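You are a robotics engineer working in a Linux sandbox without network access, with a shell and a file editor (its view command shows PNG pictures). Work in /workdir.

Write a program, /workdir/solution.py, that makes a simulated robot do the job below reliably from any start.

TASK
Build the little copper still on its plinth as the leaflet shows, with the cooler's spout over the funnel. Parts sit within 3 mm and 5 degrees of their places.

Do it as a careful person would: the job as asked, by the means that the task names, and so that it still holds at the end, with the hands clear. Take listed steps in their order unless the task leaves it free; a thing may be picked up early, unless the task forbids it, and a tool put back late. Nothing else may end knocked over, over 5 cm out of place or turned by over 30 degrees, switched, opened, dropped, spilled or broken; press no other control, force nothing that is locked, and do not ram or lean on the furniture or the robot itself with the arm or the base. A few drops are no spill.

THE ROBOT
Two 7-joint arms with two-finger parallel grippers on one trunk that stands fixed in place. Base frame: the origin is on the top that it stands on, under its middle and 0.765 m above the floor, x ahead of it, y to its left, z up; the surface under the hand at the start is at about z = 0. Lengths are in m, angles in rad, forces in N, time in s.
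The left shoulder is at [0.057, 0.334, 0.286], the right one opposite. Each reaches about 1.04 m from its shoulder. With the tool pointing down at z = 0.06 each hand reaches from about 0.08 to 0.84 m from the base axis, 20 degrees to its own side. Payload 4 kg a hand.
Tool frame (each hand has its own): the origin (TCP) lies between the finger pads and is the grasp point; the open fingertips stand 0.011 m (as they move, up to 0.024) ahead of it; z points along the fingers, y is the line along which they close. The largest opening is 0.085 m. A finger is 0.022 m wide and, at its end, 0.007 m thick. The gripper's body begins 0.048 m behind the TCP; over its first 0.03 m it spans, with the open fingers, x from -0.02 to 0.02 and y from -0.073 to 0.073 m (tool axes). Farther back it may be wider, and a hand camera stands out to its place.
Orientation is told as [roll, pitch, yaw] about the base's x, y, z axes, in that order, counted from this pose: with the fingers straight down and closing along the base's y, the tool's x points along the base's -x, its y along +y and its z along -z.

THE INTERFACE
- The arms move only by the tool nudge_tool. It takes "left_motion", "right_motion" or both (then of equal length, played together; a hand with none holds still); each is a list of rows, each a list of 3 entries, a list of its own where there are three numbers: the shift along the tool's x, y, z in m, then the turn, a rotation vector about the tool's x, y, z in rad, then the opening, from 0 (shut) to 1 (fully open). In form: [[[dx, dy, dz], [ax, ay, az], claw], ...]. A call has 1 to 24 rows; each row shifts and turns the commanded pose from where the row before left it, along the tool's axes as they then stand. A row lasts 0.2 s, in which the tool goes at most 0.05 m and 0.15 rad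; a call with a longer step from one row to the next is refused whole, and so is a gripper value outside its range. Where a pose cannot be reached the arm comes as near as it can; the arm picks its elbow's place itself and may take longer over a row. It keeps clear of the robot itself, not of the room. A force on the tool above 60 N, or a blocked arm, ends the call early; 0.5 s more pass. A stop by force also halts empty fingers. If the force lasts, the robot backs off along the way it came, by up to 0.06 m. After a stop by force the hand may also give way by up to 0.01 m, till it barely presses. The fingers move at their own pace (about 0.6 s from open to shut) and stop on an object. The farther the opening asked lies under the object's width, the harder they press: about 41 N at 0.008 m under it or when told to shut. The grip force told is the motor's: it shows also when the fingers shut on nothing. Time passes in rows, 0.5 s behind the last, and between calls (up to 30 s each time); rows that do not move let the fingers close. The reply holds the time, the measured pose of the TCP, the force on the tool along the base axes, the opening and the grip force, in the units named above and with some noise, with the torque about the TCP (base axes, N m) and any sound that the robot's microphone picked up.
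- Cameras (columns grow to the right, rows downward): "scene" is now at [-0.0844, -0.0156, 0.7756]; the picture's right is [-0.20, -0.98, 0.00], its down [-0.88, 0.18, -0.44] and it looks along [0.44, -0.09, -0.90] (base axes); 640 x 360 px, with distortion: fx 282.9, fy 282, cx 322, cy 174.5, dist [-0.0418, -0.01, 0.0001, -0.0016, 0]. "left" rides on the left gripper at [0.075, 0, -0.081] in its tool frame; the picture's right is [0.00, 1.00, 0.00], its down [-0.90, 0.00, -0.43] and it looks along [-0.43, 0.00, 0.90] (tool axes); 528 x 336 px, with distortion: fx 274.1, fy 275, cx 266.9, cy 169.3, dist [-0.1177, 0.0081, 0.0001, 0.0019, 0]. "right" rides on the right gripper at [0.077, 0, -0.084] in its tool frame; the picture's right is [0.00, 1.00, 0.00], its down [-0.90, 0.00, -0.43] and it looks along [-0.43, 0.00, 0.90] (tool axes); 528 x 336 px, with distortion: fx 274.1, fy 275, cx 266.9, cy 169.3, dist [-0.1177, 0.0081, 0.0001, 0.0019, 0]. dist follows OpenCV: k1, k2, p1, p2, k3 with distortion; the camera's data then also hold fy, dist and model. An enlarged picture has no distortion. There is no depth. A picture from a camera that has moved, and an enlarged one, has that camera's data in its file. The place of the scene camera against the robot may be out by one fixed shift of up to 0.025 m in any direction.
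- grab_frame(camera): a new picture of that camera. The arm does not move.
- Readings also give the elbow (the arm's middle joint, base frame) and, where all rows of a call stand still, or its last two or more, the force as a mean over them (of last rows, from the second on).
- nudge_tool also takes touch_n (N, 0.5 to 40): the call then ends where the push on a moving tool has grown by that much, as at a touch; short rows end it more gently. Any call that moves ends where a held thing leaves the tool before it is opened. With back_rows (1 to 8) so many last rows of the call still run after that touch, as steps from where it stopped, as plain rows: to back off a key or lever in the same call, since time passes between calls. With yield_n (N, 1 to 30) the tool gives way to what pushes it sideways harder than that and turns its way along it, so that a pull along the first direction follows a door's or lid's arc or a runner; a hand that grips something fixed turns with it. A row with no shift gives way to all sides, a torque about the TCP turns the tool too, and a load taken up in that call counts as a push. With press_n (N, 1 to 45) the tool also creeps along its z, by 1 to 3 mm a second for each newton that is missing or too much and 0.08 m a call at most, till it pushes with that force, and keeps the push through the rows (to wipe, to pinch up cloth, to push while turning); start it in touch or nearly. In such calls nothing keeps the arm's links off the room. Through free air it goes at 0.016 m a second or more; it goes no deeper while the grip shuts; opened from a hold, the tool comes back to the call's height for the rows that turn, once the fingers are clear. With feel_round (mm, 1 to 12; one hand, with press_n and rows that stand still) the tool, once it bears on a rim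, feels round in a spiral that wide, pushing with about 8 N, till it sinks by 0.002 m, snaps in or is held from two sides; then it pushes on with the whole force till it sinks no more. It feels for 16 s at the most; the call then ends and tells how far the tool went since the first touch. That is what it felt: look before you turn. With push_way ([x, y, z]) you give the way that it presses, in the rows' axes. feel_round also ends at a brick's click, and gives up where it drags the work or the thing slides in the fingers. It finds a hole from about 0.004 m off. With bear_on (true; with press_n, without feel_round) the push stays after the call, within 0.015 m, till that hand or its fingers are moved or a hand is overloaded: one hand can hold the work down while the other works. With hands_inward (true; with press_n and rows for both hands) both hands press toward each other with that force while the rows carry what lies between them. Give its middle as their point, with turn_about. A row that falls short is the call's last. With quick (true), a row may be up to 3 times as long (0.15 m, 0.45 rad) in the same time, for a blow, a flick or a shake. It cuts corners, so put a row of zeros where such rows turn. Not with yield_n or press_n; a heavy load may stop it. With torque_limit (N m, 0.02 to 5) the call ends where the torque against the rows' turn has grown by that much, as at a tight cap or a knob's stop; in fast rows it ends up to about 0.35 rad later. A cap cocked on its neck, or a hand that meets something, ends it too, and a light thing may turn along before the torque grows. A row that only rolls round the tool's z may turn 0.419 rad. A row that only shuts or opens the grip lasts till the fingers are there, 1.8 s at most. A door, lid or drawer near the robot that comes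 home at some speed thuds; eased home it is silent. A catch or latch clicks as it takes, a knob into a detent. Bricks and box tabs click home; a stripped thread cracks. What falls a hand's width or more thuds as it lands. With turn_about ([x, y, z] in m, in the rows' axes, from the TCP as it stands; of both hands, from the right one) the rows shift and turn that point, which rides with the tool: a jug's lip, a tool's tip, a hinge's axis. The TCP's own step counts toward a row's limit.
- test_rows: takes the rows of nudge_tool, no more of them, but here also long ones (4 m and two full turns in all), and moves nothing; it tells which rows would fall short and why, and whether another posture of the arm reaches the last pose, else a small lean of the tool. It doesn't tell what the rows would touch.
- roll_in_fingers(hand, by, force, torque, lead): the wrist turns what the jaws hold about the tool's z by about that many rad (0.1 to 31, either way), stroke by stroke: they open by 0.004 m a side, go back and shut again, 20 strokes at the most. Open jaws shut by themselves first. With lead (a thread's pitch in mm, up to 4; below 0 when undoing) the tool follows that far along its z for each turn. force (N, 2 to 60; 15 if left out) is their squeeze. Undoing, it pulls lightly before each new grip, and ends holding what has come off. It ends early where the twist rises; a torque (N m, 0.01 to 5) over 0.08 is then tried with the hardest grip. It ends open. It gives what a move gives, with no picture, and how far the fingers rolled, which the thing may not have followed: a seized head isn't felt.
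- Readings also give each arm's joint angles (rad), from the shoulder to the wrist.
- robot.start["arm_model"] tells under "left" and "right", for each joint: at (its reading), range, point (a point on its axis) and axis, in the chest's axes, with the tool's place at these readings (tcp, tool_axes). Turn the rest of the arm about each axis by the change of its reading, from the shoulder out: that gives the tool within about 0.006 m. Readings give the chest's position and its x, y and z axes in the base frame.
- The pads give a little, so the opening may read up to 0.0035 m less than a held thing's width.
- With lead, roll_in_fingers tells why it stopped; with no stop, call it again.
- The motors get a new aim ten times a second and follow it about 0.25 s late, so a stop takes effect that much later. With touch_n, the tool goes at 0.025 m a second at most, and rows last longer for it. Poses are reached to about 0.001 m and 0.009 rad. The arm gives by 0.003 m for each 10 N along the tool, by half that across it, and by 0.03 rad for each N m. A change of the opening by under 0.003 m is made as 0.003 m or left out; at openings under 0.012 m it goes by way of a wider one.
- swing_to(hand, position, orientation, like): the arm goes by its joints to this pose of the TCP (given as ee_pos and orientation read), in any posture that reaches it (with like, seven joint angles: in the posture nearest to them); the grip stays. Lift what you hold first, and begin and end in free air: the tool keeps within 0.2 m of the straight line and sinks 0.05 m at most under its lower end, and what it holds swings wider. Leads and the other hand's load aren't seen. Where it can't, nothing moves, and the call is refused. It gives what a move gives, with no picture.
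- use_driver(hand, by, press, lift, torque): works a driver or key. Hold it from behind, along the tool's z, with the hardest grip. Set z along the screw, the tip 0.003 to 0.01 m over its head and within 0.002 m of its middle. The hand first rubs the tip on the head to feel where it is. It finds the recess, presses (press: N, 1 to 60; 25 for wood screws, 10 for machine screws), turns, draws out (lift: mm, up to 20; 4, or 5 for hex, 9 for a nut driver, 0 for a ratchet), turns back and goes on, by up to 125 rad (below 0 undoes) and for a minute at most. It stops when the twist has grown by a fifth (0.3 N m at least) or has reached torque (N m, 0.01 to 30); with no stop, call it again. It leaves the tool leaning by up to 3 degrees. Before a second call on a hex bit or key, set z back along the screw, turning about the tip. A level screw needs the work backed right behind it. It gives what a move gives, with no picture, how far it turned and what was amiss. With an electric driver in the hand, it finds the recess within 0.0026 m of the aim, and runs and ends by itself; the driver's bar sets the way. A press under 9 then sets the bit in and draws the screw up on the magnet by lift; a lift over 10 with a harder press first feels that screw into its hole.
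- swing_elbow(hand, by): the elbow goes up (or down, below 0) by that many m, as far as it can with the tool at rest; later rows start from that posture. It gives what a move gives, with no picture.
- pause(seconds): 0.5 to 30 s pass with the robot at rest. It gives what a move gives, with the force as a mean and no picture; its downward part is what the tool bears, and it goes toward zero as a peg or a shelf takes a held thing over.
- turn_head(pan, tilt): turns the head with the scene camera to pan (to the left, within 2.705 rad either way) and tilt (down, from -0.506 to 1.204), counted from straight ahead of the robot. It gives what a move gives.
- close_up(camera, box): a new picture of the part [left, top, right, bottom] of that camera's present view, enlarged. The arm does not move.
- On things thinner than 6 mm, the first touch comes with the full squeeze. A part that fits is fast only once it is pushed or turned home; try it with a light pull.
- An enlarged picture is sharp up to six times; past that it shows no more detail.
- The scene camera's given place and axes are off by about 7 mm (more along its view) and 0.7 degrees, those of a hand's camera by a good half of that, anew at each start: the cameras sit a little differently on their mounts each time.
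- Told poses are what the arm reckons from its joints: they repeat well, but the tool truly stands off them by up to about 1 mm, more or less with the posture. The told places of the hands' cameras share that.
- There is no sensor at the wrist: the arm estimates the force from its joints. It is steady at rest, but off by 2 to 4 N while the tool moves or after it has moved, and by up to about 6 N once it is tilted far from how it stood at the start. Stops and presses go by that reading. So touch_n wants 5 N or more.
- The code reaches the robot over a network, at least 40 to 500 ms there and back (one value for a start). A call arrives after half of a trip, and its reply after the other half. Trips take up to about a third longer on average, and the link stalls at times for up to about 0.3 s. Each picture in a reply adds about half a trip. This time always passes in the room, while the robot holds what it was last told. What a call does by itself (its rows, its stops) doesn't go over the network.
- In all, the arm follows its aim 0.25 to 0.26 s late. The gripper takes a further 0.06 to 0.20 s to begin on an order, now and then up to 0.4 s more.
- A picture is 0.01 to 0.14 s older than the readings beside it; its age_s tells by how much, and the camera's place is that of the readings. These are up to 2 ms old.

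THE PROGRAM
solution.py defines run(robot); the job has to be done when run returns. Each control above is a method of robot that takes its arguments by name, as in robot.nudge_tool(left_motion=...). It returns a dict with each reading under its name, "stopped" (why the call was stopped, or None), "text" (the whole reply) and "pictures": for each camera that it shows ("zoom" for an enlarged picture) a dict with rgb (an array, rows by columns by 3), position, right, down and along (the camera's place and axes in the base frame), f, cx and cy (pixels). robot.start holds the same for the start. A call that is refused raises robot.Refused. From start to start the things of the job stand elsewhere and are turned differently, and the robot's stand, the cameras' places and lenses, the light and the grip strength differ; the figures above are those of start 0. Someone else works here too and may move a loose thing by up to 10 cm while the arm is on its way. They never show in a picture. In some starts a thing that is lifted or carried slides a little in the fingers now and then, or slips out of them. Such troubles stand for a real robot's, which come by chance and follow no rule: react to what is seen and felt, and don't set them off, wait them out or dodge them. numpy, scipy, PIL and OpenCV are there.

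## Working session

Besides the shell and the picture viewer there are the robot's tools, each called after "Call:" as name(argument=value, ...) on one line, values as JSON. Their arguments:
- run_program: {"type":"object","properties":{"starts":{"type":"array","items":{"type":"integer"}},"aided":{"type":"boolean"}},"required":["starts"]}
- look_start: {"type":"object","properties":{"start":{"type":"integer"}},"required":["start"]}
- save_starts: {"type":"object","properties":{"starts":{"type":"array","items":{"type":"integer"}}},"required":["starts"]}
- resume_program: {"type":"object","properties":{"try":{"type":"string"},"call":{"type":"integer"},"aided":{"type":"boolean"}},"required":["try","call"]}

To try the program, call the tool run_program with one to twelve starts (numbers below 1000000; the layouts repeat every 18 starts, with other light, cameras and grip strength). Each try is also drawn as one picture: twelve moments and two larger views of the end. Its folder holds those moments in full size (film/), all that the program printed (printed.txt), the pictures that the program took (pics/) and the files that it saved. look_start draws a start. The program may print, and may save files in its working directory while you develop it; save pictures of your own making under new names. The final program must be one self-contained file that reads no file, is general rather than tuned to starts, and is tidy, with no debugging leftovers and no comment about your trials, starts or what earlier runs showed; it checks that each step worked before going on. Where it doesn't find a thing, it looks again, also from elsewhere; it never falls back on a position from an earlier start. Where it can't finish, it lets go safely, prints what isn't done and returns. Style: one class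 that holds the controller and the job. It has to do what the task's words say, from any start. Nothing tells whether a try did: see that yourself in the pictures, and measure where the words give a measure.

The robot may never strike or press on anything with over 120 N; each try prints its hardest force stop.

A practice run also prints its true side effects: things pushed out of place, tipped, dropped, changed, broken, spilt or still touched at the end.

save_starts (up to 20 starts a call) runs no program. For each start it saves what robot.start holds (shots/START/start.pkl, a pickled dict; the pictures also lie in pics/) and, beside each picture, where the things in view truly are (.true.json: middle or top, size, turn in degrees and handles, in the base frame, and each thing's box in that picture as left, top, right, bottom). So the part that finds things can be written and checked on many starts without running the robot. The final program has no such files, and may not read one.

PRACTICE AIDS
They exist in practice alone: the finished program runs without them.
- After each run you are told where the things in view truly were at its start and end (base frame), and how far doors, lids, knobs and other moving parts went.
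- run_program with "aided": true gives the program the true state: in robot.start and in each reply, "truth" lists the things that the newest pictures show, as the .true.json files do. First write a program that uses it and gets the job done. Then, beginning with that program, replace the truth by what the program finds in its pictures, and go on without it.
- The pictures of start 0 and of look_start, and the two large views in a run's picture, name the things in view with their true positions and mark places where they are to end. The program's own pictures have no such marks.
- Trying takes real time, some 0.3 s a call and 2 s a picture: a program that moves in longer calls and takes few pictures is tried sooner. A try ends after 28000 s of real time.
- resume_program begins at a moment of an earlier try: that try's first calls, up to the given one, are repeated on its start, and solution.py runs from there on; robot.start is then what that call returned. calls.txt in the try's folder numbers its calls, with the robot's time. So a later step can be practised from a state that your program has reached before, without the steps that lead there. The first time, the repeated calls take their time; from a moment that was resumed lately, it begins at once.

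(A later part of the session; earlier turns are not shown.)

```bash
cd /workdir; cat dev/p5*.py dev/p6*.py
```

```text
# ---------------------------------------------------------- arms and hands

HANDS = ("left", "right")
SIDE = {"left": 1.0, "right": -1.0}
SHOULDER = np.array([0.06, 0.33, 0.286])
UPPER_ARM, FOREARM, WRIST_TO_TCP = 0.421, 0.314, 0.3095
SWIVEL = 30 * DEG
FINGERS_DOWN = np.diag([-1.0, 1.0, -1.0])
MAX_OPENING = 0.085
ROW_SHIFT, ROW_TURN, CALL_ROWS = 0.04, 0.135, 24


def tool_pose(position, roll=0.0, pitch=0.0, yaw=0.0):
    pose = pose_of(position)
    pose[:3, :3] = Rotation.from_euler("xyz", [roll, pitch, yaw]).as_matrix() @ FINGERS_DOWN
    return pose


def for_hand(hand, poses):
    """Mirrors tool poses of the left hand to this hand, or back."""
    mirror = np.diag([1, SIDE[hand], 1, 1])
    return mirror @ poses @ mirror


def forearms(wrists, swivel):
    """For stacked places of the left wrist, with the elbow swung out this far: the
    forearm's axes (y through the elbow's hinge, z along), the elbow's angle and its height."""
    span, way = np.linalg.norm(wrists - SHOULDER, axis=1, keepdims=True), unit(wrists - SHOULDER)
    ahead = np.clip((span ** 2 + UPPER_ARM ** 2 - FOREARM ** 2) / (2 * span * UPPER_ARM), -0.9999, 0.9999)
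    over = unit(UP - way * way[:, 2:])
    upper = ahead * way + np.sqrt(1 - ahead ** 2) * (np.cos(swivel) * over + np.sin(swivel) * np.cross(over, way))
    along = unit(span * way - UPPER_ARM * upper)
    hinge = unit(np.cross(upper, along))
    return np.stack([np.cross(hinge, along), hinge, along], -1), angle_between(upper, along), SHOULDER[2] + UPPER_ARM * upper[:, 2]


def wrist_joints(hand, poses, swivel):
    """The last four joint angles and the elbow's height for stacked tool poses."""
    poses = for_hand(hand, poses)
    axes, q4, elbow = forearms(poses[:, :3, 3] - WRIST_TO_TCP * poses[:, :3, 2], swivel)
    turn = np.moveaxis(np.swapaxes(axes, 1, 2) @ poses[:, :3, :3], 0, -1)
    return q4, np.arctan2(turn[1, 2], turn[0, 2]), np.arccos(np.clip(turn[2, 2], -1, 1)), np.arctan2(-turn[2, 1], turn[2, 0]), elbow


def joint_room(hand, poses):
    """How far (rad) stacked tool poses keep from joint limits, from stretched joints and from a low elbow."""
    q4, q5, q6, q7, elbow = np.stack([wrist_joints(hand, poses, swivel) for swivel in (0, SWIVEL)], axis=1)
    q7 = np.unwrap(q7, axis=0)
    return np.min([4 * (2.5 - q4), q4 - 0.5, 2.6 - np.abs(q5), 2 * (q6 - 0.2), 1.95 - q6, 3.0 - np.abs(q7), 6 * (elbow - 0.35)], axis=(0, 1))


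def tip_ahead(opening):
    """How far the fingertips stand ahead of the TCP; they swing on links."""
    return np.sqrt(0.057 ** 2 - (opening / 2 - 0.005) ** 2) - 0.0325


@cache
def hand_shape(opening):
    """The gripper with its camera and wrist in the tool's frame, and the room that each skin point needs."""
    y, tip = opening / 2 / MM, tip_ahead(opening) / MM
    knuckle = -62 - 25 * (y / 42.5) ** 1.3
    finger = [((-11, y, tip - 4), (11, y + 7, tip), 4), ((-11, y, tip - 38), (11, y + 7, tip - 4), 6),
              ((-7, y + 7, tip - 38), (7, y + 13.5, tip - 7), 8), ((-15, y, tip - 50), (15, y + 16, tip - 38), 11),
              ((-15, y + 8, tip - 62), (15, y + 34, tip - 44), 14), ((-14, 30, knuckle - 7), (14, max(66, y + 31), tip - 62), 20)]
    other = [((a[0], -b[1], a[2]), (b[0], -a[1], b[2]), step) for a, b, step in finger]
    body = [((-20, -41, -98), (20, 41, -48), 17), ((-55, -13, -118), (-32, 13, -82), 20),
            ((65, -15, -115), (99, 15, -86), 16), ((35, -54, -168), (80, 54, -140), 30)]
    blocks = [block(a, b, step, shows_edges=False) for a, b, step in finger + other + body]
    wrist = [[0.042 * np.cos(a), 0.042 * np.sin(a), z] for z in np.arange(-0.1, -0.37, -0.025) for a in np.arange(10) * np.pi / 5]
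    skin = np.vstack([b.skin for b in blocks] + [wrist])
    room = np.interp(skin[:, 2] / MM, [-150, tip - 45, tip - 15], [12 * MM, 5 * MM, 1.5 * MM])
    return Record(skin=skin, room=room, hull=ConvexHull(skin).vertices,
                  fingers=[shape_of(*blocks[:6]), shape_of(*blocks[6:12]), shape_of(blocks[12])])


def straight(start, end, step=ROW_SHIFT):
    """Poses on the straight way from one pose to another, without the first."""
    shift, turn = end[:3, 3] - start[:3, 3], turn_between(start, end)
    count = int(max(np.linalg.norm(shift) / step, np.linalg.norm(turn) / ROW_TURN)) + 1
    return np.array([twisted(start, np.r_[shift, turn] * k / count, start[:3, 3]) for k in range(1, count + 1)])


def sweep(hand, start, end):
    """Poses from start to end, a row apart, with the wrist going round the
    shoulder, its joints turning evenly and the tool's height changing evenly."""
    def between(pair):
        return np.linspace(*pair, 241)

    ends = for_hand(hand, np.array([start, end]))
    joints = between(np.transpose(wrist_joints("left", ends, SWIVEL / 2)[1:4]))
    turns = Rotation.from_euler("ZYZ", joints + [0, 0, np.pi]).as_matrix()
    wrists = ends[:, :3, 3] - WRIST_TO_TCP * ends[:, :3, 2]
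    flat = (wrists - SHOULDER) @ [1, 1j, 0]
    flat = between(np.abs(flat)) * np.exp(1j * between(np.angle(flat)))
    wrists, poses = np.c_[SHOULDER[0] + flat.real, SHOULDER[1] + flat.imag, between(wrists[:, 2])], between(ends)
    for _ in range(6):
        poses[:, :3, :3] = forearms(wrists, SWIVEL / 2)[0] @ turns
        poses[:, :3, 3] = wrists + WRIST_TO_TCP * poses[:, :3, 2]
        wrists[:, 2] += 0.5 * (between(ends[:, 2, 3]) - poses[:, 2, 3])
    steps = np.diff(poses, axis=0)
    rows = np.cumsum(np.maximum(np.linalg.norm(steps[:, :3, 3], axis=1) / ROW_SHIFT,
                                np.linalg.norm(steps[:, :3, :3], axis=(1, 2)) / (2 ** 0.5 * ROW_TURN)))
    marks = np.linspace(0, rows[-1], 2 + int(1.15 * rows[-1]))[1:-1]
    return [*for_hand(hand, poses[np.searchsorted(rows, marks)]), end]


def rows_along(start, path, claw):
    """The rows of nudge_tool that lead through a path of poses."""
    rows = []
    for pose in path:
        step = np.linalg.inv(start) @ pose
        rows.append([step[:3, 3].tolist(), Rotation.from_matrix(step[:3, :3]).as_rotvec().tolist(), claw])
        start = pose
    return rows


# ---------------------------------------------------------------- planning

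HOME_YAW = 150 * DEG
HOME = tool_pose((0.22, 0.63, 0.36), yaw=HOME_YAW)
PARKED = {hand: for_hand(hand, HOME) for hand in HANDS}
HOME_JOINTS = [-1.08, 0.07, 0.0, 1.62, 0.0, 1.45, 1.6]
PILLAR = shape_of(lathe([(0, 0), (56, 0), (56, 700), (0, 700)]))
PILLARS = [(PILLAR, pose_of(foot)) for foot in ((0.06, 0.33, 0), (0.06, -0.33, 0), (-0.03, 0, 0))]
IDLE_HAND = shape_of(block((-60, -80, -340), (100, 80, 15), 40))
SPINS = np.array([spun(angle) for angle in np.arange(0, 360, 15) * DEG])
STAND_OFF, ASIDE_RISE = 0.07, 0.013
DRAWN_BACK = pose_of(UP * -STAND_OFF)
OPEN_SPOT = np.array([0.4, 0.15])
CRUISE = 0.105  # clears any loose part, wherever it has been put
SPARE, RELEASE_SPARE = (16 * MM, 9 * MM), 8 * MM
COMFORT, FAIR_COST, REGRIP_COST = 8 * MM, 4.5, 1.0
TAKING, PUTTING = 0, 1


def gaps_to(obstacles, points, room):
    """For stacked sets of points, how much more than their room they keep from each obstacle."""
    low, high = points.min(axis=(0, 1)), points.max(axis=(0, 1))
    gaps = np.ones((len(obstacles), len(points)))
    for gap, (shape, pose) in zip(gaps, obstacles):
        centre = to_world(pose, shape.centre)
        if np.linalg.norm(centre - np.clip(centre, low, high)) < shape.reach + 0.03:
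            local = to_local(pose, points)
            near = np.all(np.abs(local - shape.centre) < shape.high - shape.centre + 0.03, axis=-1)
            distance = np.ones(near.shape)
            distance[near] = distance_to(shape, local[near])
            gap[:] = (distance - room).min(axis=1)
    return gaps


def crowding(poses, skin, room, obstacles):
    """A cost for stacked poses of a skin that grows as it nears the table or a
    thing, and is infinite where it lacks its room."""
    points = to_world(poses, skin)
    gaps = np.vstack([(points[..., 2] - room).min(axis=1), gaps_to(obstacles, points, room)])
    return np.where(gaps < 0, np.inf, np.maximum(1 - gaps / COMFORT, 0) ** 2).sum(axis=0)


def crowding_along(poses, opening, ways, lengths, obstacles, cost):
    """Adds to a cost the worst crowding of the hand as it draws away from each pose."""
    hand, worst = hand_shape(opening), np.zeros(len(poses))
    for length in lengths:
        left = np.isfinite(cost + worst)
        if left.any():
            there = shifted(poses, ways * length)[left]
            worst[left] = np.maximum(worst[left], crowding(there, hand.skin, hand.room, obstacles))
    return cost + worst


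def posture_cost(hand, poses, way, length):
    """A cost for tool poses that lean or that come near the arm's limits, there or further along a way."""
    room = np.minimum(joint_room(hand, poses), joint_room(hand, shifted(poses, way * length)))
    lean = angle_between(poses[:, :3, 2], -UP)
    return np.where((room > 0.08) & (lean < 100 * DEG), 0.8 * (lean / (45 * DEG)) ** 1.5 + 2 * np.maximum(0.35 - room, 0), np.inf)


def grips_across(shape):
    """Grips across a part's cylinders: tool poses, width and a cost that favours a long line of contact."""
    for rank, (foot, top, radius) in enumerate(np.array(shape.grips) * MM):
        heights = np.linspace(top - 4.5 * MM, foot + 4.5 * MM, 1 + int((top - foot) / (14 * MM)))
        line, tip, thin = UP * np.linspace(foot, top, 120)[:, None], tip_ahead(2 * radius), radius < 6 * MM
        depths, asides = ((3.2, 4.5, 7.5, 11), (0, 6, -8)) if thin else ((1.3, 2.5, 4.5, 7.5, 11), (0, 6))
        for height, depth, aside, lean in product(heights, depths, asides, range(-165, 181, 15)):
            base = tool_pose(UP * height, pitch=lean * DEG) @ pose_of((np.sign(np.sin(2 * lean * DEG)) * aside * MM, 0, depth * MM - tip))
            x, _, z = to_local(base, line).T
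            contact = (top - foot) * np.mean((np.abs(x) < 10 * MM) & (z < tip) & (z > tip - 35 * MM)) / MM
            shallow = depth < 0.07 * min(abs(lean), 180 - abs(lean), 45 if thin else 60)
            if not (contact < 5.4 or shallow or (aside and (lean % 90 == 0 or top - foot > 15 * MM))):
                cost = 0.3 * rank + 0.04 * (max(16 - contact, 0) + max(7.5 - depth, 0) + abs(aside)) + 0.2 * max(8 - contact, 0) ** 2
                yield shape.grip_frames[rank] @ SPINS @ base, 2 * radius, cost


def grips_by_ends(shape):
    """Grips from end to end, for a part that has rolled against something."""
    length = shape.high[2]
    for roll in (-90, 90):
        yield SPINS @ tool_pose(UP * length / 2, roll=roll * DEG) @ pose_of(UP * (6 * MM - tip_ahead(length))), length, 1.5


@cache
def grips_of(name):
    """The ways to hold a part that leave the hand clear of it. Each has tool
    poses in the part's frame, spun about the held cylinder, and their costs."""
    shape, grips = SHAPES[name], []
    for poses, width, cost in chain(grips_across(shape), grips_by_ends(shape) if name in FLAT_ENDED else []):
        trial = poses[:1] if shape.round else poses
        gaps = [gaps_to([(shape, np.eye(4))], to_world(shifted(trial, -trial[:, :3, 2] * back), hand.skin), hand.room * share)
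                for hand, share, back in [(hand_shape(width + 3 * MM), 0.2, 0)]
                + [(hand_shape(width + SPARE[1]), 0.6, back) for back in np.arange(0, STAND_OFF, 0.01)]]
        cost = np.where(np.min(gaps, axis=(0, 1)) > 0, cost, np.inf) * np.ones(len(poses))
        if np.isfinite(cost).any():
            grips.append(Record(poses=poses, width=width, cost=cost))
    return grips


def way_out(shape, pose, parts):
    """The direction in which a part comes free of the others: straight up, unless one overhangs it."""
    def scraping(way):
        points = to_world(np.array([shifted(pose, way * length) for length in np.arange(4, 70, 6) * MM]), shape.skin)
        return np.maximum(-gaps_to(parts, points, 0.5 * MM).min(axis=1), 0).sum() + 5 * MM * (1 - way[2]) ** 0.5

    return min(tilted((0, 25, 50))[:, :, 2], key=scraping)


def seat_of(name, poses):
    """Where a part belongs, from the poses of the things that take it."""
    _, *hosts = SEATS[name]
    points = np.array([to_world(poses[host], np.multiply(point, MM)) for host, point, _ in hosts])
    own = np.mean([point for _, _, point in hosts], axis=0) * MM
    yaw = heading(poses["plinth"]) if len(hosts) == 1 else np.arctan2(*(points[1] - points[0])[1::-1])
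    return pose_of(points.mean(axis=0), UP * yaw) @ pose_of(-own)


def alike(shape, a, b, shift, turn):
    """Whether two poses of a shape differ by less than this; a round shape's spin does not count."""
    angle = angle_between(a[:3, 2], b[:3, 2]) if shape.round else np.linalg.norm(turn_between(a, b))
    return np.linalg.norm(to_world(a, shape.centre) - to_world(b, shape.centre)) < shift and angle < turn


def resting_poses(name, poses):
    """Poses at which a part can be put aside: on the freest spot of the bare table ahead
    of either tray, and for a pipe that has left them, in its bushes."""
    shape, stand = SHAPES[name], poses["cooler tray"] @ PIPE_STAND
    rests = [stand] if name == "pipe" and not (name in poses and alike(shape, poses[name], stand, 0.01, 10 * DEG)) else []
    taken = cKDTree(np.vstack([to_world(pose, SHAPES[other].skin) for other, pose in poses.items() if other != name])[:, :2])
    turns = [turn for tilt in RESTING_TILTS[name]
             for turn in turned([0] if shape.round and tilt % 180 == 0 else range(0, 360, 45), rolls=[-tilt])]
    for tray, side in (("boiler tray", 1), ("cooler tray", -1)):
        grid = to_world(poses[tray], np.array(list(product(range(190, 301, 10), range(-20, 71, 10), [0]))) * [MM, side * MM, 0])
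        free = taken.query(grid[:, :2])[0]
        best = np.argmax(np.minimum(free, 0.1) - 0.1 * grid[:, 0])
        if free[best] > shape.reach + 0.01:
            rests += [posed(shape, turn, grid[best] - UP * ((shape.skin - shape.centre) @ turn[2]).min()) for turn in turns]
    return rests


def taking_costs(picks, width, way, obstacles, cost):
    """Adds to a cost the crowding of the hand as it comes to a part and lifts it, for each spare opening."""
    cost = crowding_along(picks, width, way, (0, 0.012, 0.03, 0.05), obstacles, cost)
    return np.array([crowding_along(picks, width + spare, -picks[:, :3, 2], (0, 0.01, 0.022, 0.036, 0.052, STAND_OFF),
                                    obstacles, cost + 0.4 * rank) for rank, spare in enumerate(SPARE)])


def placing_cost(places, width, rise, obstacles, cost):
    """Adds to a cost the crowding of the hand as it lowers a part, lets go and draws back."""
    cost = crowding_along(places, width, UP, np.linspace(0, rise, 4), obstacles, cost)
    return crowding_along(places, width + RELEASE_SPARE, -places[:, :3, 2], (0, 0.015, 0.035, STAND_OFF), obstacles, cost)


def holding_costs(tools, grips, rise, shunned):
    """For tool poses by state, grip and spin: the costs of taking and of putting with either
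    hand, and a first guess at the crowding, from the table alone. Grips like the
    shunned tool poses are taken only for want of others."""
    hands = [hand_shape(grip.width) for grip in grips]
    guess = np.stack([2 * crowding(tools[:, g].reshape(-1, 4, 4), hand.skin[hand.hull], hand.room[hand.hull], [])
                      .reshape(len(tools), -1) + 0.15 for g, hand in enumerate(hands)], axis=1)
    own = np.zeros(guess.shape) + [grip.cost for grip in grips]
    own[0] += sum(np.sum(tools[0, ..., :3, :3] * tried[:3, :3], axis=(-1, -2)) > 2.7 for tried in shunned)
    able = np.isfinite(guess + own) & (tools[..., 2, 2] < 0.2)
    poses, costs = tools[able], np.full((2, *able.shape, len(HANDS)), np.inf)
    for h, hand in enumerate(HANDS):
        costs[TAKING, able, h] = (own[able] + posture_cost(hand, poses, -poses[:, :3, 2], STAND_OFF)
                                  + 2 * np.maximum(-SIDE[hand] * poses[:, 1, 3], 0) + 0.03 * np.abs(wrist_joints(hand, poses, 0)[3]))
        costs[PUTTING, able, h] = posture_cost(hand, poses, UP, rise + 0.05)
    return costs, guess


def cheapest_series(costs, goal):
    """The cost and the legs (from state, to state, hold) of the cheapest way from
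    the first state to a goal, given the costs of taking and putting by state and hold."""
    taking, putting = costs.reshape(2, len(goal), -1)
    to_go = np.where(goal, 0, np.inf)
    for _ in range(5):
        landing = putting + (to_go + REGRIP_COST * ~goal)[:, None]
        leaving = taking + landing.min(axis=0)
        to_go = np.where(goal, 0, leaving.min(axis=1))
    state, legs = 0, []
    while np.isfinite(to_go[0]) and not goal[state]:
        hold = leaving[state].argmin()
        legs.append((state, state := landing[:, hold].argmin(), np.unravel_index(hold, costs.shape[2:])))
    return to_go[0], legs


def plan_carry(name, pose, goals, rise, obstacles, rests=(), shunned=(), limit=30):
    """The first carry of the best series that takes a part from its pose, if need be by way
    of rests, to one of the goals, onto which it is lowered by rise; None if all cost over
    the limit. Crowding is worked out only for the holds of the series that looks best so far."""
    shape, grips, states = SHAPES[name], grips_of(name), np.array([pose, *rests, *goals])
    goal, way = np.arange(len(states)) > len(rests), way_out(shape, pose, [(s, p) for s, p in obstacles if s.grips])
    tools = states[:, None, None] @ np.array([grip.poses for grip in grips])
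    plain, guess = holding_costs(tools, grips, rise, shunned)
    costs, checked = plain + guess[..., None], {}
    while True:
        cost, legs = cheapest_series(costs.min(axis=3, keepdims=True) if shape.round else costs, goal)
        holds = {(phase, leg[phase], leg[2][0]) for leg in legs for phase in (TAKING, PUTTING)}
        if cost > limit or holds <= checked.keys():
            break
        for key in holds - checked.keys():
            phase, state, g = key
            start = np.where(np.isfinite(plain[key]).any(axis=1), 0, np.inf)
            checked[key] = (placing_cost(tools[state, g], grips[g].width, rise if goal[state] else ASIDE_RISE, obstacles, start)[None]
                            if phase == PUTTING else taking_costs(tools[state, g], grips[g].width, UP if state else way, obstacles, start))
            costs[key] = plain[key] + checked[key].min(axis=0)[:, None]
    if cost > limit:
        return None
    _, state, (g, spin, h) = legs[0]
    spin = costs[TAKING, 0, g, :, h].argmin() if shape.round else spin
    return Record(cost=cost, name=name, hand=HANDS[h], grip=grips[g].poses[spin], width=grips[g].width, way=way, goal=states[state],
                  opening=grips[g].width + SPARE[checked[TAKING, 0, g][:, spin].argmin()])


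def plan_place(held, tool, goals, rise, obstacles):
    """The tool pose that best brings a part, as it is held, to one of the goals,
    with that goal's index; earlier goals are preferred. None if there is none."""
    shape = SHAPES[held.name]
    spins = SPINS if shape.round else SPINS[:1]
    in_hand = held.planned if alike(shape, held.planned, held.pose, 3 * MM, 4 * DEG) else held.pose
    places = np.concatenate([goal @ spins for goal in goals]) @ np.linalg.inv(in_hand)
    index = np.arange(len(places)) // len(spins)
    cost = posture_cost(held.hand, places, UP, rise + 0.05) + 5 * (index > 0) - 0.1 * np.sum(places[:, :3, :3] * tool[:3, :3], axis=(1, 2))
    cost = placing_cost(places, held.width, rise, obstacles, cost)
    return Record(place=places[cost.argmin()], index=index[cost.argmin()]) if np.isfinite(cost.min()) else None


def obstacles_among(poses, *left_out):
    return PILLARS + [(SHAPES[name], pose) for name, pose in poses.items() if name not in left_out]


def plan_step(name, poses, loose, shunned):
    """The next carry toward seating a part: onto its seat if a fair grip allows it, else to a
    place where it can be gripped anew, else a carry of the loose part that is in the way."""
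    pose, seat, rise = poses[name], seat_of(name, poses), SEATS[name][0] * MM
    descent = to_world(np.array([shifted(seat, UP * height) for height in np.linspace(0, rise + 0.05, 8)]), SHAPES[name].skin)

    def seating(*left_out):
        obstacles = obstacles_among(poses, name, *left_out)
        if np.any(gaps_to([(SHAPES[other], poses[other]) for other in set(loose) - {name, *left_out}], descent, 10 * MM) < 0):
            return None
        return (plan_carry(name, pose, [seat], rise, obstacles, (), shunned[name], FAIR_COST)
                or plan_carry(name, pose, [seat], rise, obstacles, resting_poses(name, poses), shunned[name]))

    if plan := seating():
        return plan
    gaps = {other: min(np.linalg.norm(poses[other][:2, 3] - p[:2, 3]) for p in (pose, seat)) - SHAPES[other].reach
            for other in loose if other != name}
    near = [other for other in sorted(gaps, key=gaps.get) if gaps[other] < 0.1]
    if not near or not seating(*near):
        return None
    plans = (plan_carry(other, poses[other], resting_poses(other, poses), ASIDE_RISE, obstacles_among(poses, other), (), shunned[other])
             for other in chain(filter(seating, near), near))
    return next(filter(None, plans), None)


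def aimed(mount, target, yaw, pitch, distance):
    """The tool pose from which a camera on this mount sees a target, clear above the fingers."""
    pose = tool_pose((0, 0, 0), pitch=pitch * DEG, yaw=yaw * DEG)
    return shifted(pose, target - to_world(pose @ mount, unit(np.array([0, -0.2, 1])) * distance))


def plan_look(hand, mount, target, direction, distance, obstacles):
    """The cost and the tool pose of the best look at a target from about this direction and distance."""
    stops = list(product(range(0, 360, 20), (-30, -15, 0, 15, 30), distance * np.array([1, 1.2, 1.45, 1.75])))
    poses = np.array([aimed(mount, target, *stop) for stop in stops])
    sight = (poses @ mount)[:, :3, 3] - target
    cost = (posture_cost(hand, poses, UP, 0.05) + 4 * angle_between(sight, direction)
            + np.linalg.norm(sight, axis=1) / distance + np.where(poses[:, 2, 3] < CRUISE + 0.02, np.inf, 0))
    cost = crowding_along(poses, MAX_OPENING, UP, (-0.015, 0.02), obstacles, cost)
    return cost.min(), poses[cost.argmin()]


def plan_route(hand, start, end, opening, load, obstacles):
    """The lowest free path between two tool poses: up, across and down, if need be by
    way of the open middle of the table. The load holds points of a carried part in
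    the tool's frame. None if there is none."""
    shape = hand_shape(opening)
    skin, room = np.vstack([shape.skin, load]), np.r_[np.maximum(shape.room, 8 * MM), np.full(len(load), 9 * MM)]
    limit = min(0, joint_room(hand, start[None])[0] - 0.05)

    def free(path, first_room, last_room):
        fine = np.concatenate([straight(a, b, 0.015) for a, b in zip(path, path[1:])])
        rooms = np.linspace(first_room, last_room, len(fine) + 1)[1:]
        return joint_room(hand, fine).min() > limit and np.isfinite(crowding(fine, skin, rooms, obstacles)).all()

    def over(pose, height, load_room):
        """A free pose at this height, straight over a pose or else slanting toward the open table."""
        tight, snug = (np.r_[0.5 * shape.room, np.full(len(load), r)] for r in (load_room, 0))
        inward = unit(np.r_[OPEN_SPOT * [1, SIDE[hand]] - pose[:2, 3], 0])
        for drift in (0, 0.04, 0.1, 0.18):
            top = shifted(pose, UP * max(height - pose[2, 3], 0) + inward * drift)
            if free([top, top], room, room) and (free([top, pose], room, snug) if drift else free([top, pose], tight, tight)):
                return top
        return None

    def cruising(pose):
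        return pose[2, 3] + CRUISE - (skin @ pose[2, :3] + pose[2, 3]).min()

    lowest = min(start[2, 3], end[2, 3])
    if np.linalg.norm(end[:2, 3] - start[:2, 3]) > 0.08:
        lowest = max(lowest, cruising(start), cruising(end))
    for height in np.arange(lowest, 0.5, 0.02):
        if (first := over(start, height, -0.01)) is None or (last := over(end, height, 0)) is None:
            continue
        inward = [shifted(pose, [max(0.35 - pose[0, 3], 0), -0.3 * pose[1, 3], 0]) for pose in (first, last)]
        for stops in ([first, last], [first, inward[1], last], [first, inward[0], last], [first, *inward, last]):
            across = [pose for a, b in zip(stops, stops[1:]) for pose in sweep(hand, a, b)]
            if free([first, *across], room, room):
                return [first, first, *across, last, end]
    return None
```

```bash
cd /workdir; sed -n 1,290p dev/p7*.py
```

```text
# ------------------------------------------------------------------ the job

# Looks of the left hand, mirrored for the right: the spot (x, y), the tool's yaw and pitch (degrees), the distance.
TOUR = [(0.22, 0.36, 165, 0, 0.37), (0.29, 0.33, 90, 0, 0.37), (0.42, 0.36, 25, 0, 0.37), (0.26, 0.31, 20, 8, 0.37),
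        (0.34, 0.06, -15, 0, 0.35), (0.40, 0.24, 180, 0, 0.37), (0.28, 0.17, 230, 10, 0.35)]
PLINTH_LOOKS = [(175, 0, 0.24), (85, -12, 0.27), (30, 18, 0.24)]
FAR_SPOTS = [(0.12, 0.45), (0.08, 0.17), (0.25, 0.0), (0.43, 0.1), (0.56, 0.38)]
SURVEY_BOX, WHOLE_BOX = [89, 5, 439, 228], [0, 0, 528, 336]
CROSS = np.array([[1, 0, 0], [-1, 0, 0], [0, 1, 0], [0, -1, 0]])
SQUEEZE, TOUCH, HOVER = 13 * MM, 8.0, 0.022
FEEDBACK = np.repeat([0.6, 0.3], 3)
WOUND_UP = 2.3
SEEN = 0.3
MAX_STEPS, MAX_TROUBLES = 64, 6


class StillBuilder:
    """Drives the robot, keeps track of where things are, and builds the still.
    A step that goes wrong raises RuntimeError; a fresh look and another try follow."""

    def __init__(self, robot):
        self.robot, self.reading, self.lens = robot, robot.start, robot.start["pictures"]
        self.aim = {hand: self.tool(hand) for hand in HANDS}
        self.opening = dict.fromkeys(HANDS, MAX_OPENING)
        self.told_mount = {hand: np.linalg.inv(self.aim[hand]) @ camera_pose(self.lens[hand]) for hand in HANDS}
        self.mount = dict(self.told_mount)
        self.poses, self.built, self.held = {}, [], None
        self.shunned, self.refuted = ({name: [] for name in SEATS} for _ in range(2))
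        self.doubts, self.tours = set(), Counter()

    # Moving

    def tool(self, hand):
        return tool_pose(self.reading[hand + "_ee_pos"], *self.reading[hand + "_orientation"])

    def holds(self, hand):
        return self.held is not None and self.held.hand == hand

    def move(self, hand, stops, step=ROW_SHIFT, **options):
        """Leads the tool straight from stop to stop; tells whether it got to the end.
        Rows count from the robot's own aim, of which the readings are a noisy copy."""
        path = np.concatenate([straight(a, b, step) for a, b in zip([self.aim[hand], *stops], stops)])
        for first in range(0, len(path), CALL_ROWS):
            leg = path[first:first + CALL_ROWS]
            rows = rows_along(self.aim[hand], leg, self.opening[hand] / MAX_OPENING)
            self.reading = self.robot.nudge_tool(**{hand + "_motion": rows}, **options)
            tool, aim, stopped = self.tool(hand), leg[-1], self.reading["stopped"]
            if stopped:
                aim = min(straight(self.aim[hand], aim, 0.2 * MM), key=lambda pose: np.linalg.norm((pose - tool)[:3, 3]))
            gap = np.r_[(tool - aim)[:3, 3], turn_between(aim, tool)]
            near = np.linalg.norm(gap[:3]) < 7 * MM and np.linalg.norm(gap[3:]) < 0.04
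            self.aim[hand] = tool if not near else aim if stopped else twisted(aim, gap * FEEDBACK, aim[:3, 3])
            if self.holds(hand) and self.reading[hand + "_width"] < self.held.width - 5 * MM:
                name, self.held = self.held.name, None
                raise RuntimeError(f"the {name} slipped out of the fingers")
            if stopped or not near:
                return False
        return True

    def go(self, hand, pose, step=ROW_SHIFT, **options):
        return self.move(hand, [pose], step, **options)

    def set_fingers(self, hand, opening):
        self.opening[hand] = opening
        self.move(hand, [self.aim[hand]] * 2)

    def lift_to(self, hand, height, step=ROW_SHIFT):
        return self.go(hand, shifted(self.aim[hand], UP * max(height - self.aim[hand][2, 3], 0)), step)

    def can_follow(self, hand, stops):
        rows = rows_along(self.aim[hand], stops, self.opening[hand] / MAX_OPENING)
        return "fall short" not in self.robot.test_rows(**{hand + "_motion": rows})["text"]

    def travel(self, hand, end, opening=None):
        """Takes the tool to a pose along a free route, with the other hand out of the way.
        Fingers that are to narrow do so before it, and those that are to widen after it."""
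        other = HANDS[hand == "left"]
        if end is not PARKED[hand]:
            self.park(other)
            if np.abs(self.reading[hand + "_joint angles"][:3]).max() > WOUND_UP and not self.holds(hand):
                self.park(hand)
        opening = opening or self.opening[hand]
        load = to_world(self.held.pose, SHAPES[self.held.name].skin) if self.holds(hand) else np.zeros((0, 3))
        width = self.held.width if self.holds(hand) else min(opening, self.opening[hand])
        route = plan_route(hand, self.aim[hand], end, width, load, obstacles_among(self.poses) + [(IDLE_HAND, self.aim[other])])
        if route is None:
            raise RuntimeError(f"the {hand} hand finds no free way")
        if opening < self.opening[hand]:
            self.set_fingers(hand, opening)
        if not self.move(hand, route):
            raise RuntimeError(f"the {hand} arm fell short of where it was sent")
        if opening > self.opening[hand]:
            self.set_fingers(hand, opening)

    def is_parked(self, hand):
        return np.linalg.norm((self.aim[hand] - PARKED[hand])[:3, 3]) < 0.02

    def park(self, hand):
        """Takes an empty hand out of the way, and its arm back to its home posture."""
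        if not self.is_parked(hand):
            with suppress(RuntimeError):
                self.travel(hand, PARKED[hand])
        if not self.is_parked(hand) or np.abs(np.subtract(self.reading[hand + "_joint angles"], HOME_JOINTS)).max() > 0.8:
            self.unwind(hand)

    def unwind(self, hand):
        """Lifts an empty hand clear of everything and swings the arm to its home posture."""
        self.lift_to(hand, HOME[2, 3] + 0.02, 0.02)
        self.reading = self.robot.swing_to(hand=hand, position=PARKED[hand][:3, 3].tolist(), like=HOME_JOINTS,
                                           orientation=[0.0, 0.0, SIDE[hand] * HOME_YAW])
        self.aim[hand] = self.tool(hand)

    # Seeing

    def look(self, hand, points=None, box=SURVEY_BOX):
        """A view of these points, or else of a box of the hand camera's picture."""
        if points is not None:
            box = zoom_box(self.lens[hand], self.tool(hand) @ self.mount[hand], points)
        picture = self.robot.close_up(camera=hand, box=box)["pictures"]["zoom"]
        tool = camera_pose(picture) @ np.linalg.inv(self.told_mount[hand])
        width = round(max(self.reading[hand + "_width"], 0), 3)
        fingers = [(finger, tool, -1.0 * MM) for finger in hand_shape(width).fingers]
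        load = [(SHAPES[self.held.name], tool @ self.held.pose, -2 * MM)] if self.holds(hand) else []
        return view_of(picture, tool @ self.mount[hand], hand=hand, tool=tool, fingers=fingers, blockers=fingers + load)

    def look_from(self, hand, target, yaw, pitch, distance):
        """A wide view from a set stop, or from the nearest one that the arm and the still allow."""
        fingers = hand_shape(MAX_OPENING)
        poses = np.array([aimed(self.mount[hand], target, SIDE[hand] * (yaw + turn), pitch, distance + more)
                          for more, turn in product((0, 0.04, 0.08, 0.12), (0, 15, -15, 30, -30))])
        free = np.isfinite(crowding(poses, fingers.skin, 0.02, obstacles_among(self.poses)[len(PILLARS):]))
        self.travel(hand, poses[np.argmax(free & (joint_room(hand, poses) > 0.03))], MAX_OPENING)
        return self.look(hand)

    def look_at(self, target, direction, distance, points=None):
        """A view of a target from about this direction, by the hand that suits best."""
        plans = {hand: plan_look(hand, self.mount[hand], target, direction, distance, obstacles_among(self.poses)) for hand in HANDS}
        hand = min(plans, key=lambda hand: plans[hand][0] + 2 * np.linalg.norm(self.aim[hand][:2, 3] - target[:2]))
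        self.travel(hand, plans[hand][1], MAX_OPENING)
        return self.look(hand, points)

    def look_round(self, points):
        """Close views of these points from three sides."""
        middle = (points.min(axis=0) + points.max(axis=0)) / 2
        return [self.look_at(middle, UP + 0.55 * way, 0.22, points) for way in SPINS[::8, :3, 0]]

    def tour(self, hand):
        """Views of this hand's half of the table, each time from slightly other places."""
        turn = (0, -12, 12)[self.tours[hand] % 3]
        self.tours[hand] += 1
        return [self.look_from(hand, (x, SIDE[hand] * y, 0.02), yaw + turn, *stop) for x, y, yaw, *stop in TOUR]

    def outline(self, name):
        return to_world(self.poses[name], SHAPES[name].skin)

    def others(self, name):
        return obstacles_among(self.poses, name)[len(PILLARS):]

    def loose(self):
        return [name for name in SEATS if name in self.poses and name not in self.built]

    def missing(self):
        return [name for name in SEATS if name not in self.poses]

    def next_part(self):
        return next((name for name in SEATS if name not in self.built), None)

    def sits(self, name, pose):
        return alike(SHAPES[name], pose, seat_of(name, self.poses), 2.5 * MM, 3 * DEG)

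    def fit_standing(self, views, name, pose, shift):
        """Fits the plinth or a seated part, whose height is known."""
        turn = [0.002, 0.002, 0.005] if name == "plinth" else [0.01, 0.01, 0.03]
        return fit_pose(views, SHAPES[name], pose, [shift, shift, 0.05 * MM], turn, self.others(name))

    def fit_seated(self, views, name, pose):
        """Fits a part in its seat, or askew there if that suits the views clearly better."""
        fit = self.fit_standing(views, name, pose, 1.5 * MM)
        free = fit_pose(views, SHAPES[name], pose, 3 * MM, 0.1, self.others(name), rounds=3)
        return free if free.support > fit.support + 0.08 and not self.sits(name, free.pose) else fit

    def fit_loose(self, views, name):
        return fit_resting(views, SHAPES[name], self.poses[name], 2 * MM, 0.06, self.others(name))

    def find_plinth(self, views):
        return search(views, OUTLINED_PLINTH, turned(range(0, 360, 4)), 0, *PLINTH_REGION, slack=4)[0].pose

    def survey(self):
        """Finds the plinth, sets the hand cameras right on it, and finds all else."""
        views = self.tour("left") + self.tour("right")
        plinth = self.find_plinth(views)
        near = [self.look_from(hand, plinth[:3, 3] + UP * 0.02, *stop) for hand in HANDS[::-1] for stop in PLINTH_LOOKS]
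        corrections, plinth, trust = calibrate(views + near, SHAPES["plinth"], plinth)
        if trust < 5:
            raise RuntimeError("the plinth is not seen clearly")
        self.mount = {hand: self.mount[hand] @ corrections[hand] for hand in HANDS}
        self.poses["plinth"] = plinth
        for name, region in FURNITURE.items():
            guesses = search(views, SHAPES[name], turned(np.arange(-21, 22, 1.5)), SHAPES[name].low[2], *np.array(region))
            fits = [fit_pose(views, SHAPES[name], g.pose, [5 * MM, 5 * MM, 0.05 * MM], [0.001, 0.001, 0.02]) for g in guesses[:3]]
            self.poses[name] = max(fits, key=lambda fit: fit.support).pose
        self.find_missing(views)

    def confirm(self, name, views):
        """Fits a loose part anew in close views and tells whether it is there; if not, it counts as missing."""
        fit = self.fit_loose(views, name)
        if plausibility(views, name, fit, self.others(name)) < (PLAUSIBLE if len(views) > 1 else SEEN - 0.05):
            self.refuted[name].append(self.poses.pop(name))
            return False
        self.poses[name] = fit.pose
        return True

    def study(self, name):
        """Settles from three sides how a loose part lies, and tells whether it is there."""
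        views = self.look_round(self.outline(name))
        self.poses[name] = best_nearby(views, name, self.fit_loose(views, name), 0.03, self.others(name)).pose
        return self.confirm(name, views)

    def pick_out(self, views, names, region, stages=STAGES):
        """Seeks these parts in the views and studies each doubtful find; after a false one it seeks again."""
        for _ in range(3):
            found = identify(views, names, self.poses, self.refuted, region, stages) if names else {}
            self.poses.update({name: find.pose for name, find in found.items()})
            names = [name for name, find in found.items() if find.score < CERTAIN and not self.study(name)]

    def find_missing(self, views):
        """Finds the parts whose place is unknown, looking farther afield if need be."""
        self.pick_out(views, self.missing(), TABLE)
        for side in (1, -1):
            if self.missing():
                views += [self.look_at(np.array([x, side * y, 0.02]), np.array([lean, -0.2 * side, 1]), 0.3)
                          for x, y in FAR_SPOTS for lean in (-0.2, 0.4)]
                self.pick_out(views, self.missing(), WHOLE_TABLE)

    def find_at_seat(self, name):
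        """Looks whether a lost part has fallen into its seat, or onto it."""
        seat = seat_of(name, self.poses)
        views = self.look_round(to_world(seat, SHAPES[name].skin))
        fit = self.fit_seated(views, name, seat)
        if fit.support > CERTAIN and colour_gap(views, name, fit.pose) < 0.5:
            self.poses[name] = fit.pose
        else:
            stages = [(True, seat[2, 3] + SEATS[name][0] * MM * share) for share in (0.3, 1)]
            self.pick_out(views, [name], around(seat[:3, 3], 0.04), stages)

    def take_stock(self):
        """Looks over the table anew and follows up whatever has left its place."""
        views = self.tour("left") + self.tour("right")
        before = self.poses["plinth"]
        fit = self.fit_standing(views, "plinth", before, 2 * MM)
        if fit.support < SEEN + 0.1:
            fit = fit_pose(views, SHAPES["plinth"], self.find_plinth(views), [5 * MM, 5 * MM, 0.05 * MM], [0.001, 0.001, 0.05], rounds=3)
        if fit.support > SEEN + 0.1:
            for name in ["plinth", *self.built]:
                self.poses[name] = fit.pose @ np.linalg.inv(before) @ self.poses[name]
        for name in self.built[::-1]:
            fit = self.fit_standing(views, name, self.poses[name], 2 * MM)
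            if fit.count > 300 and fit.support < SEEN - 0.1:
                self.built.remove(name)
        for name in self.loose():
            fit = self.fit_loose(views, name)
            if fit.support > (CERTAIN if self.refuted[name] else SEEN):
                self.poses[name] = fit.pose
            elif fit.count > 100:
                del self.poses[name]
        if self.next_part() in self.missing():
            self.find_at_seat(self.next_part())
        self.find_missing(views)

    def find_yaw(self, name):
        """Reads the spin of the tub from its spout, or of the coil from its link, from
        three sides; one look does if it shows clearly that the part sits as it should."""
        shape, first, seat, views = SHAPES[name], self.poses[name], seat_of(name, self.poses), []
        for side in (0, 120, 240):
            outward = unit((first @ spun(side * DEG))[:3, :2] @ shape.telltale.centre[:2])
            views.append(self.look_at(to_world(first, shape.centre), UP + 0.35 * outward, 0.2, self.outline(name)))
            fit = fit_pose(views, shape, self.poses[name], 2 * MM, 0.03, self.others(name))
            if fit.support < SEEN:
                raise RuntimeError(f"the {name} is not where it was")
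            self.poses[name], margin = best_yaw(views, shape, fit.pose, self.others(name))
            if margin > 2.5 and alike(shape, self.poses[name], seat, 2.5 * MM, 2 * DEG):
                return

    def check_unmoved(self, views, names, occasion):
        """Raises if one of these things should show in the views but does not; once for each occasion."""
        for name in names:
            fit = fit_pose(views, SHAPES[name], self.poses[name], 1.5 * MM, 0.02, self.others(name), rounds=1)
            if fit.count > 80 and fit.support < SEEN - 0.05 and (occasion, name) not in self.doubts:
```

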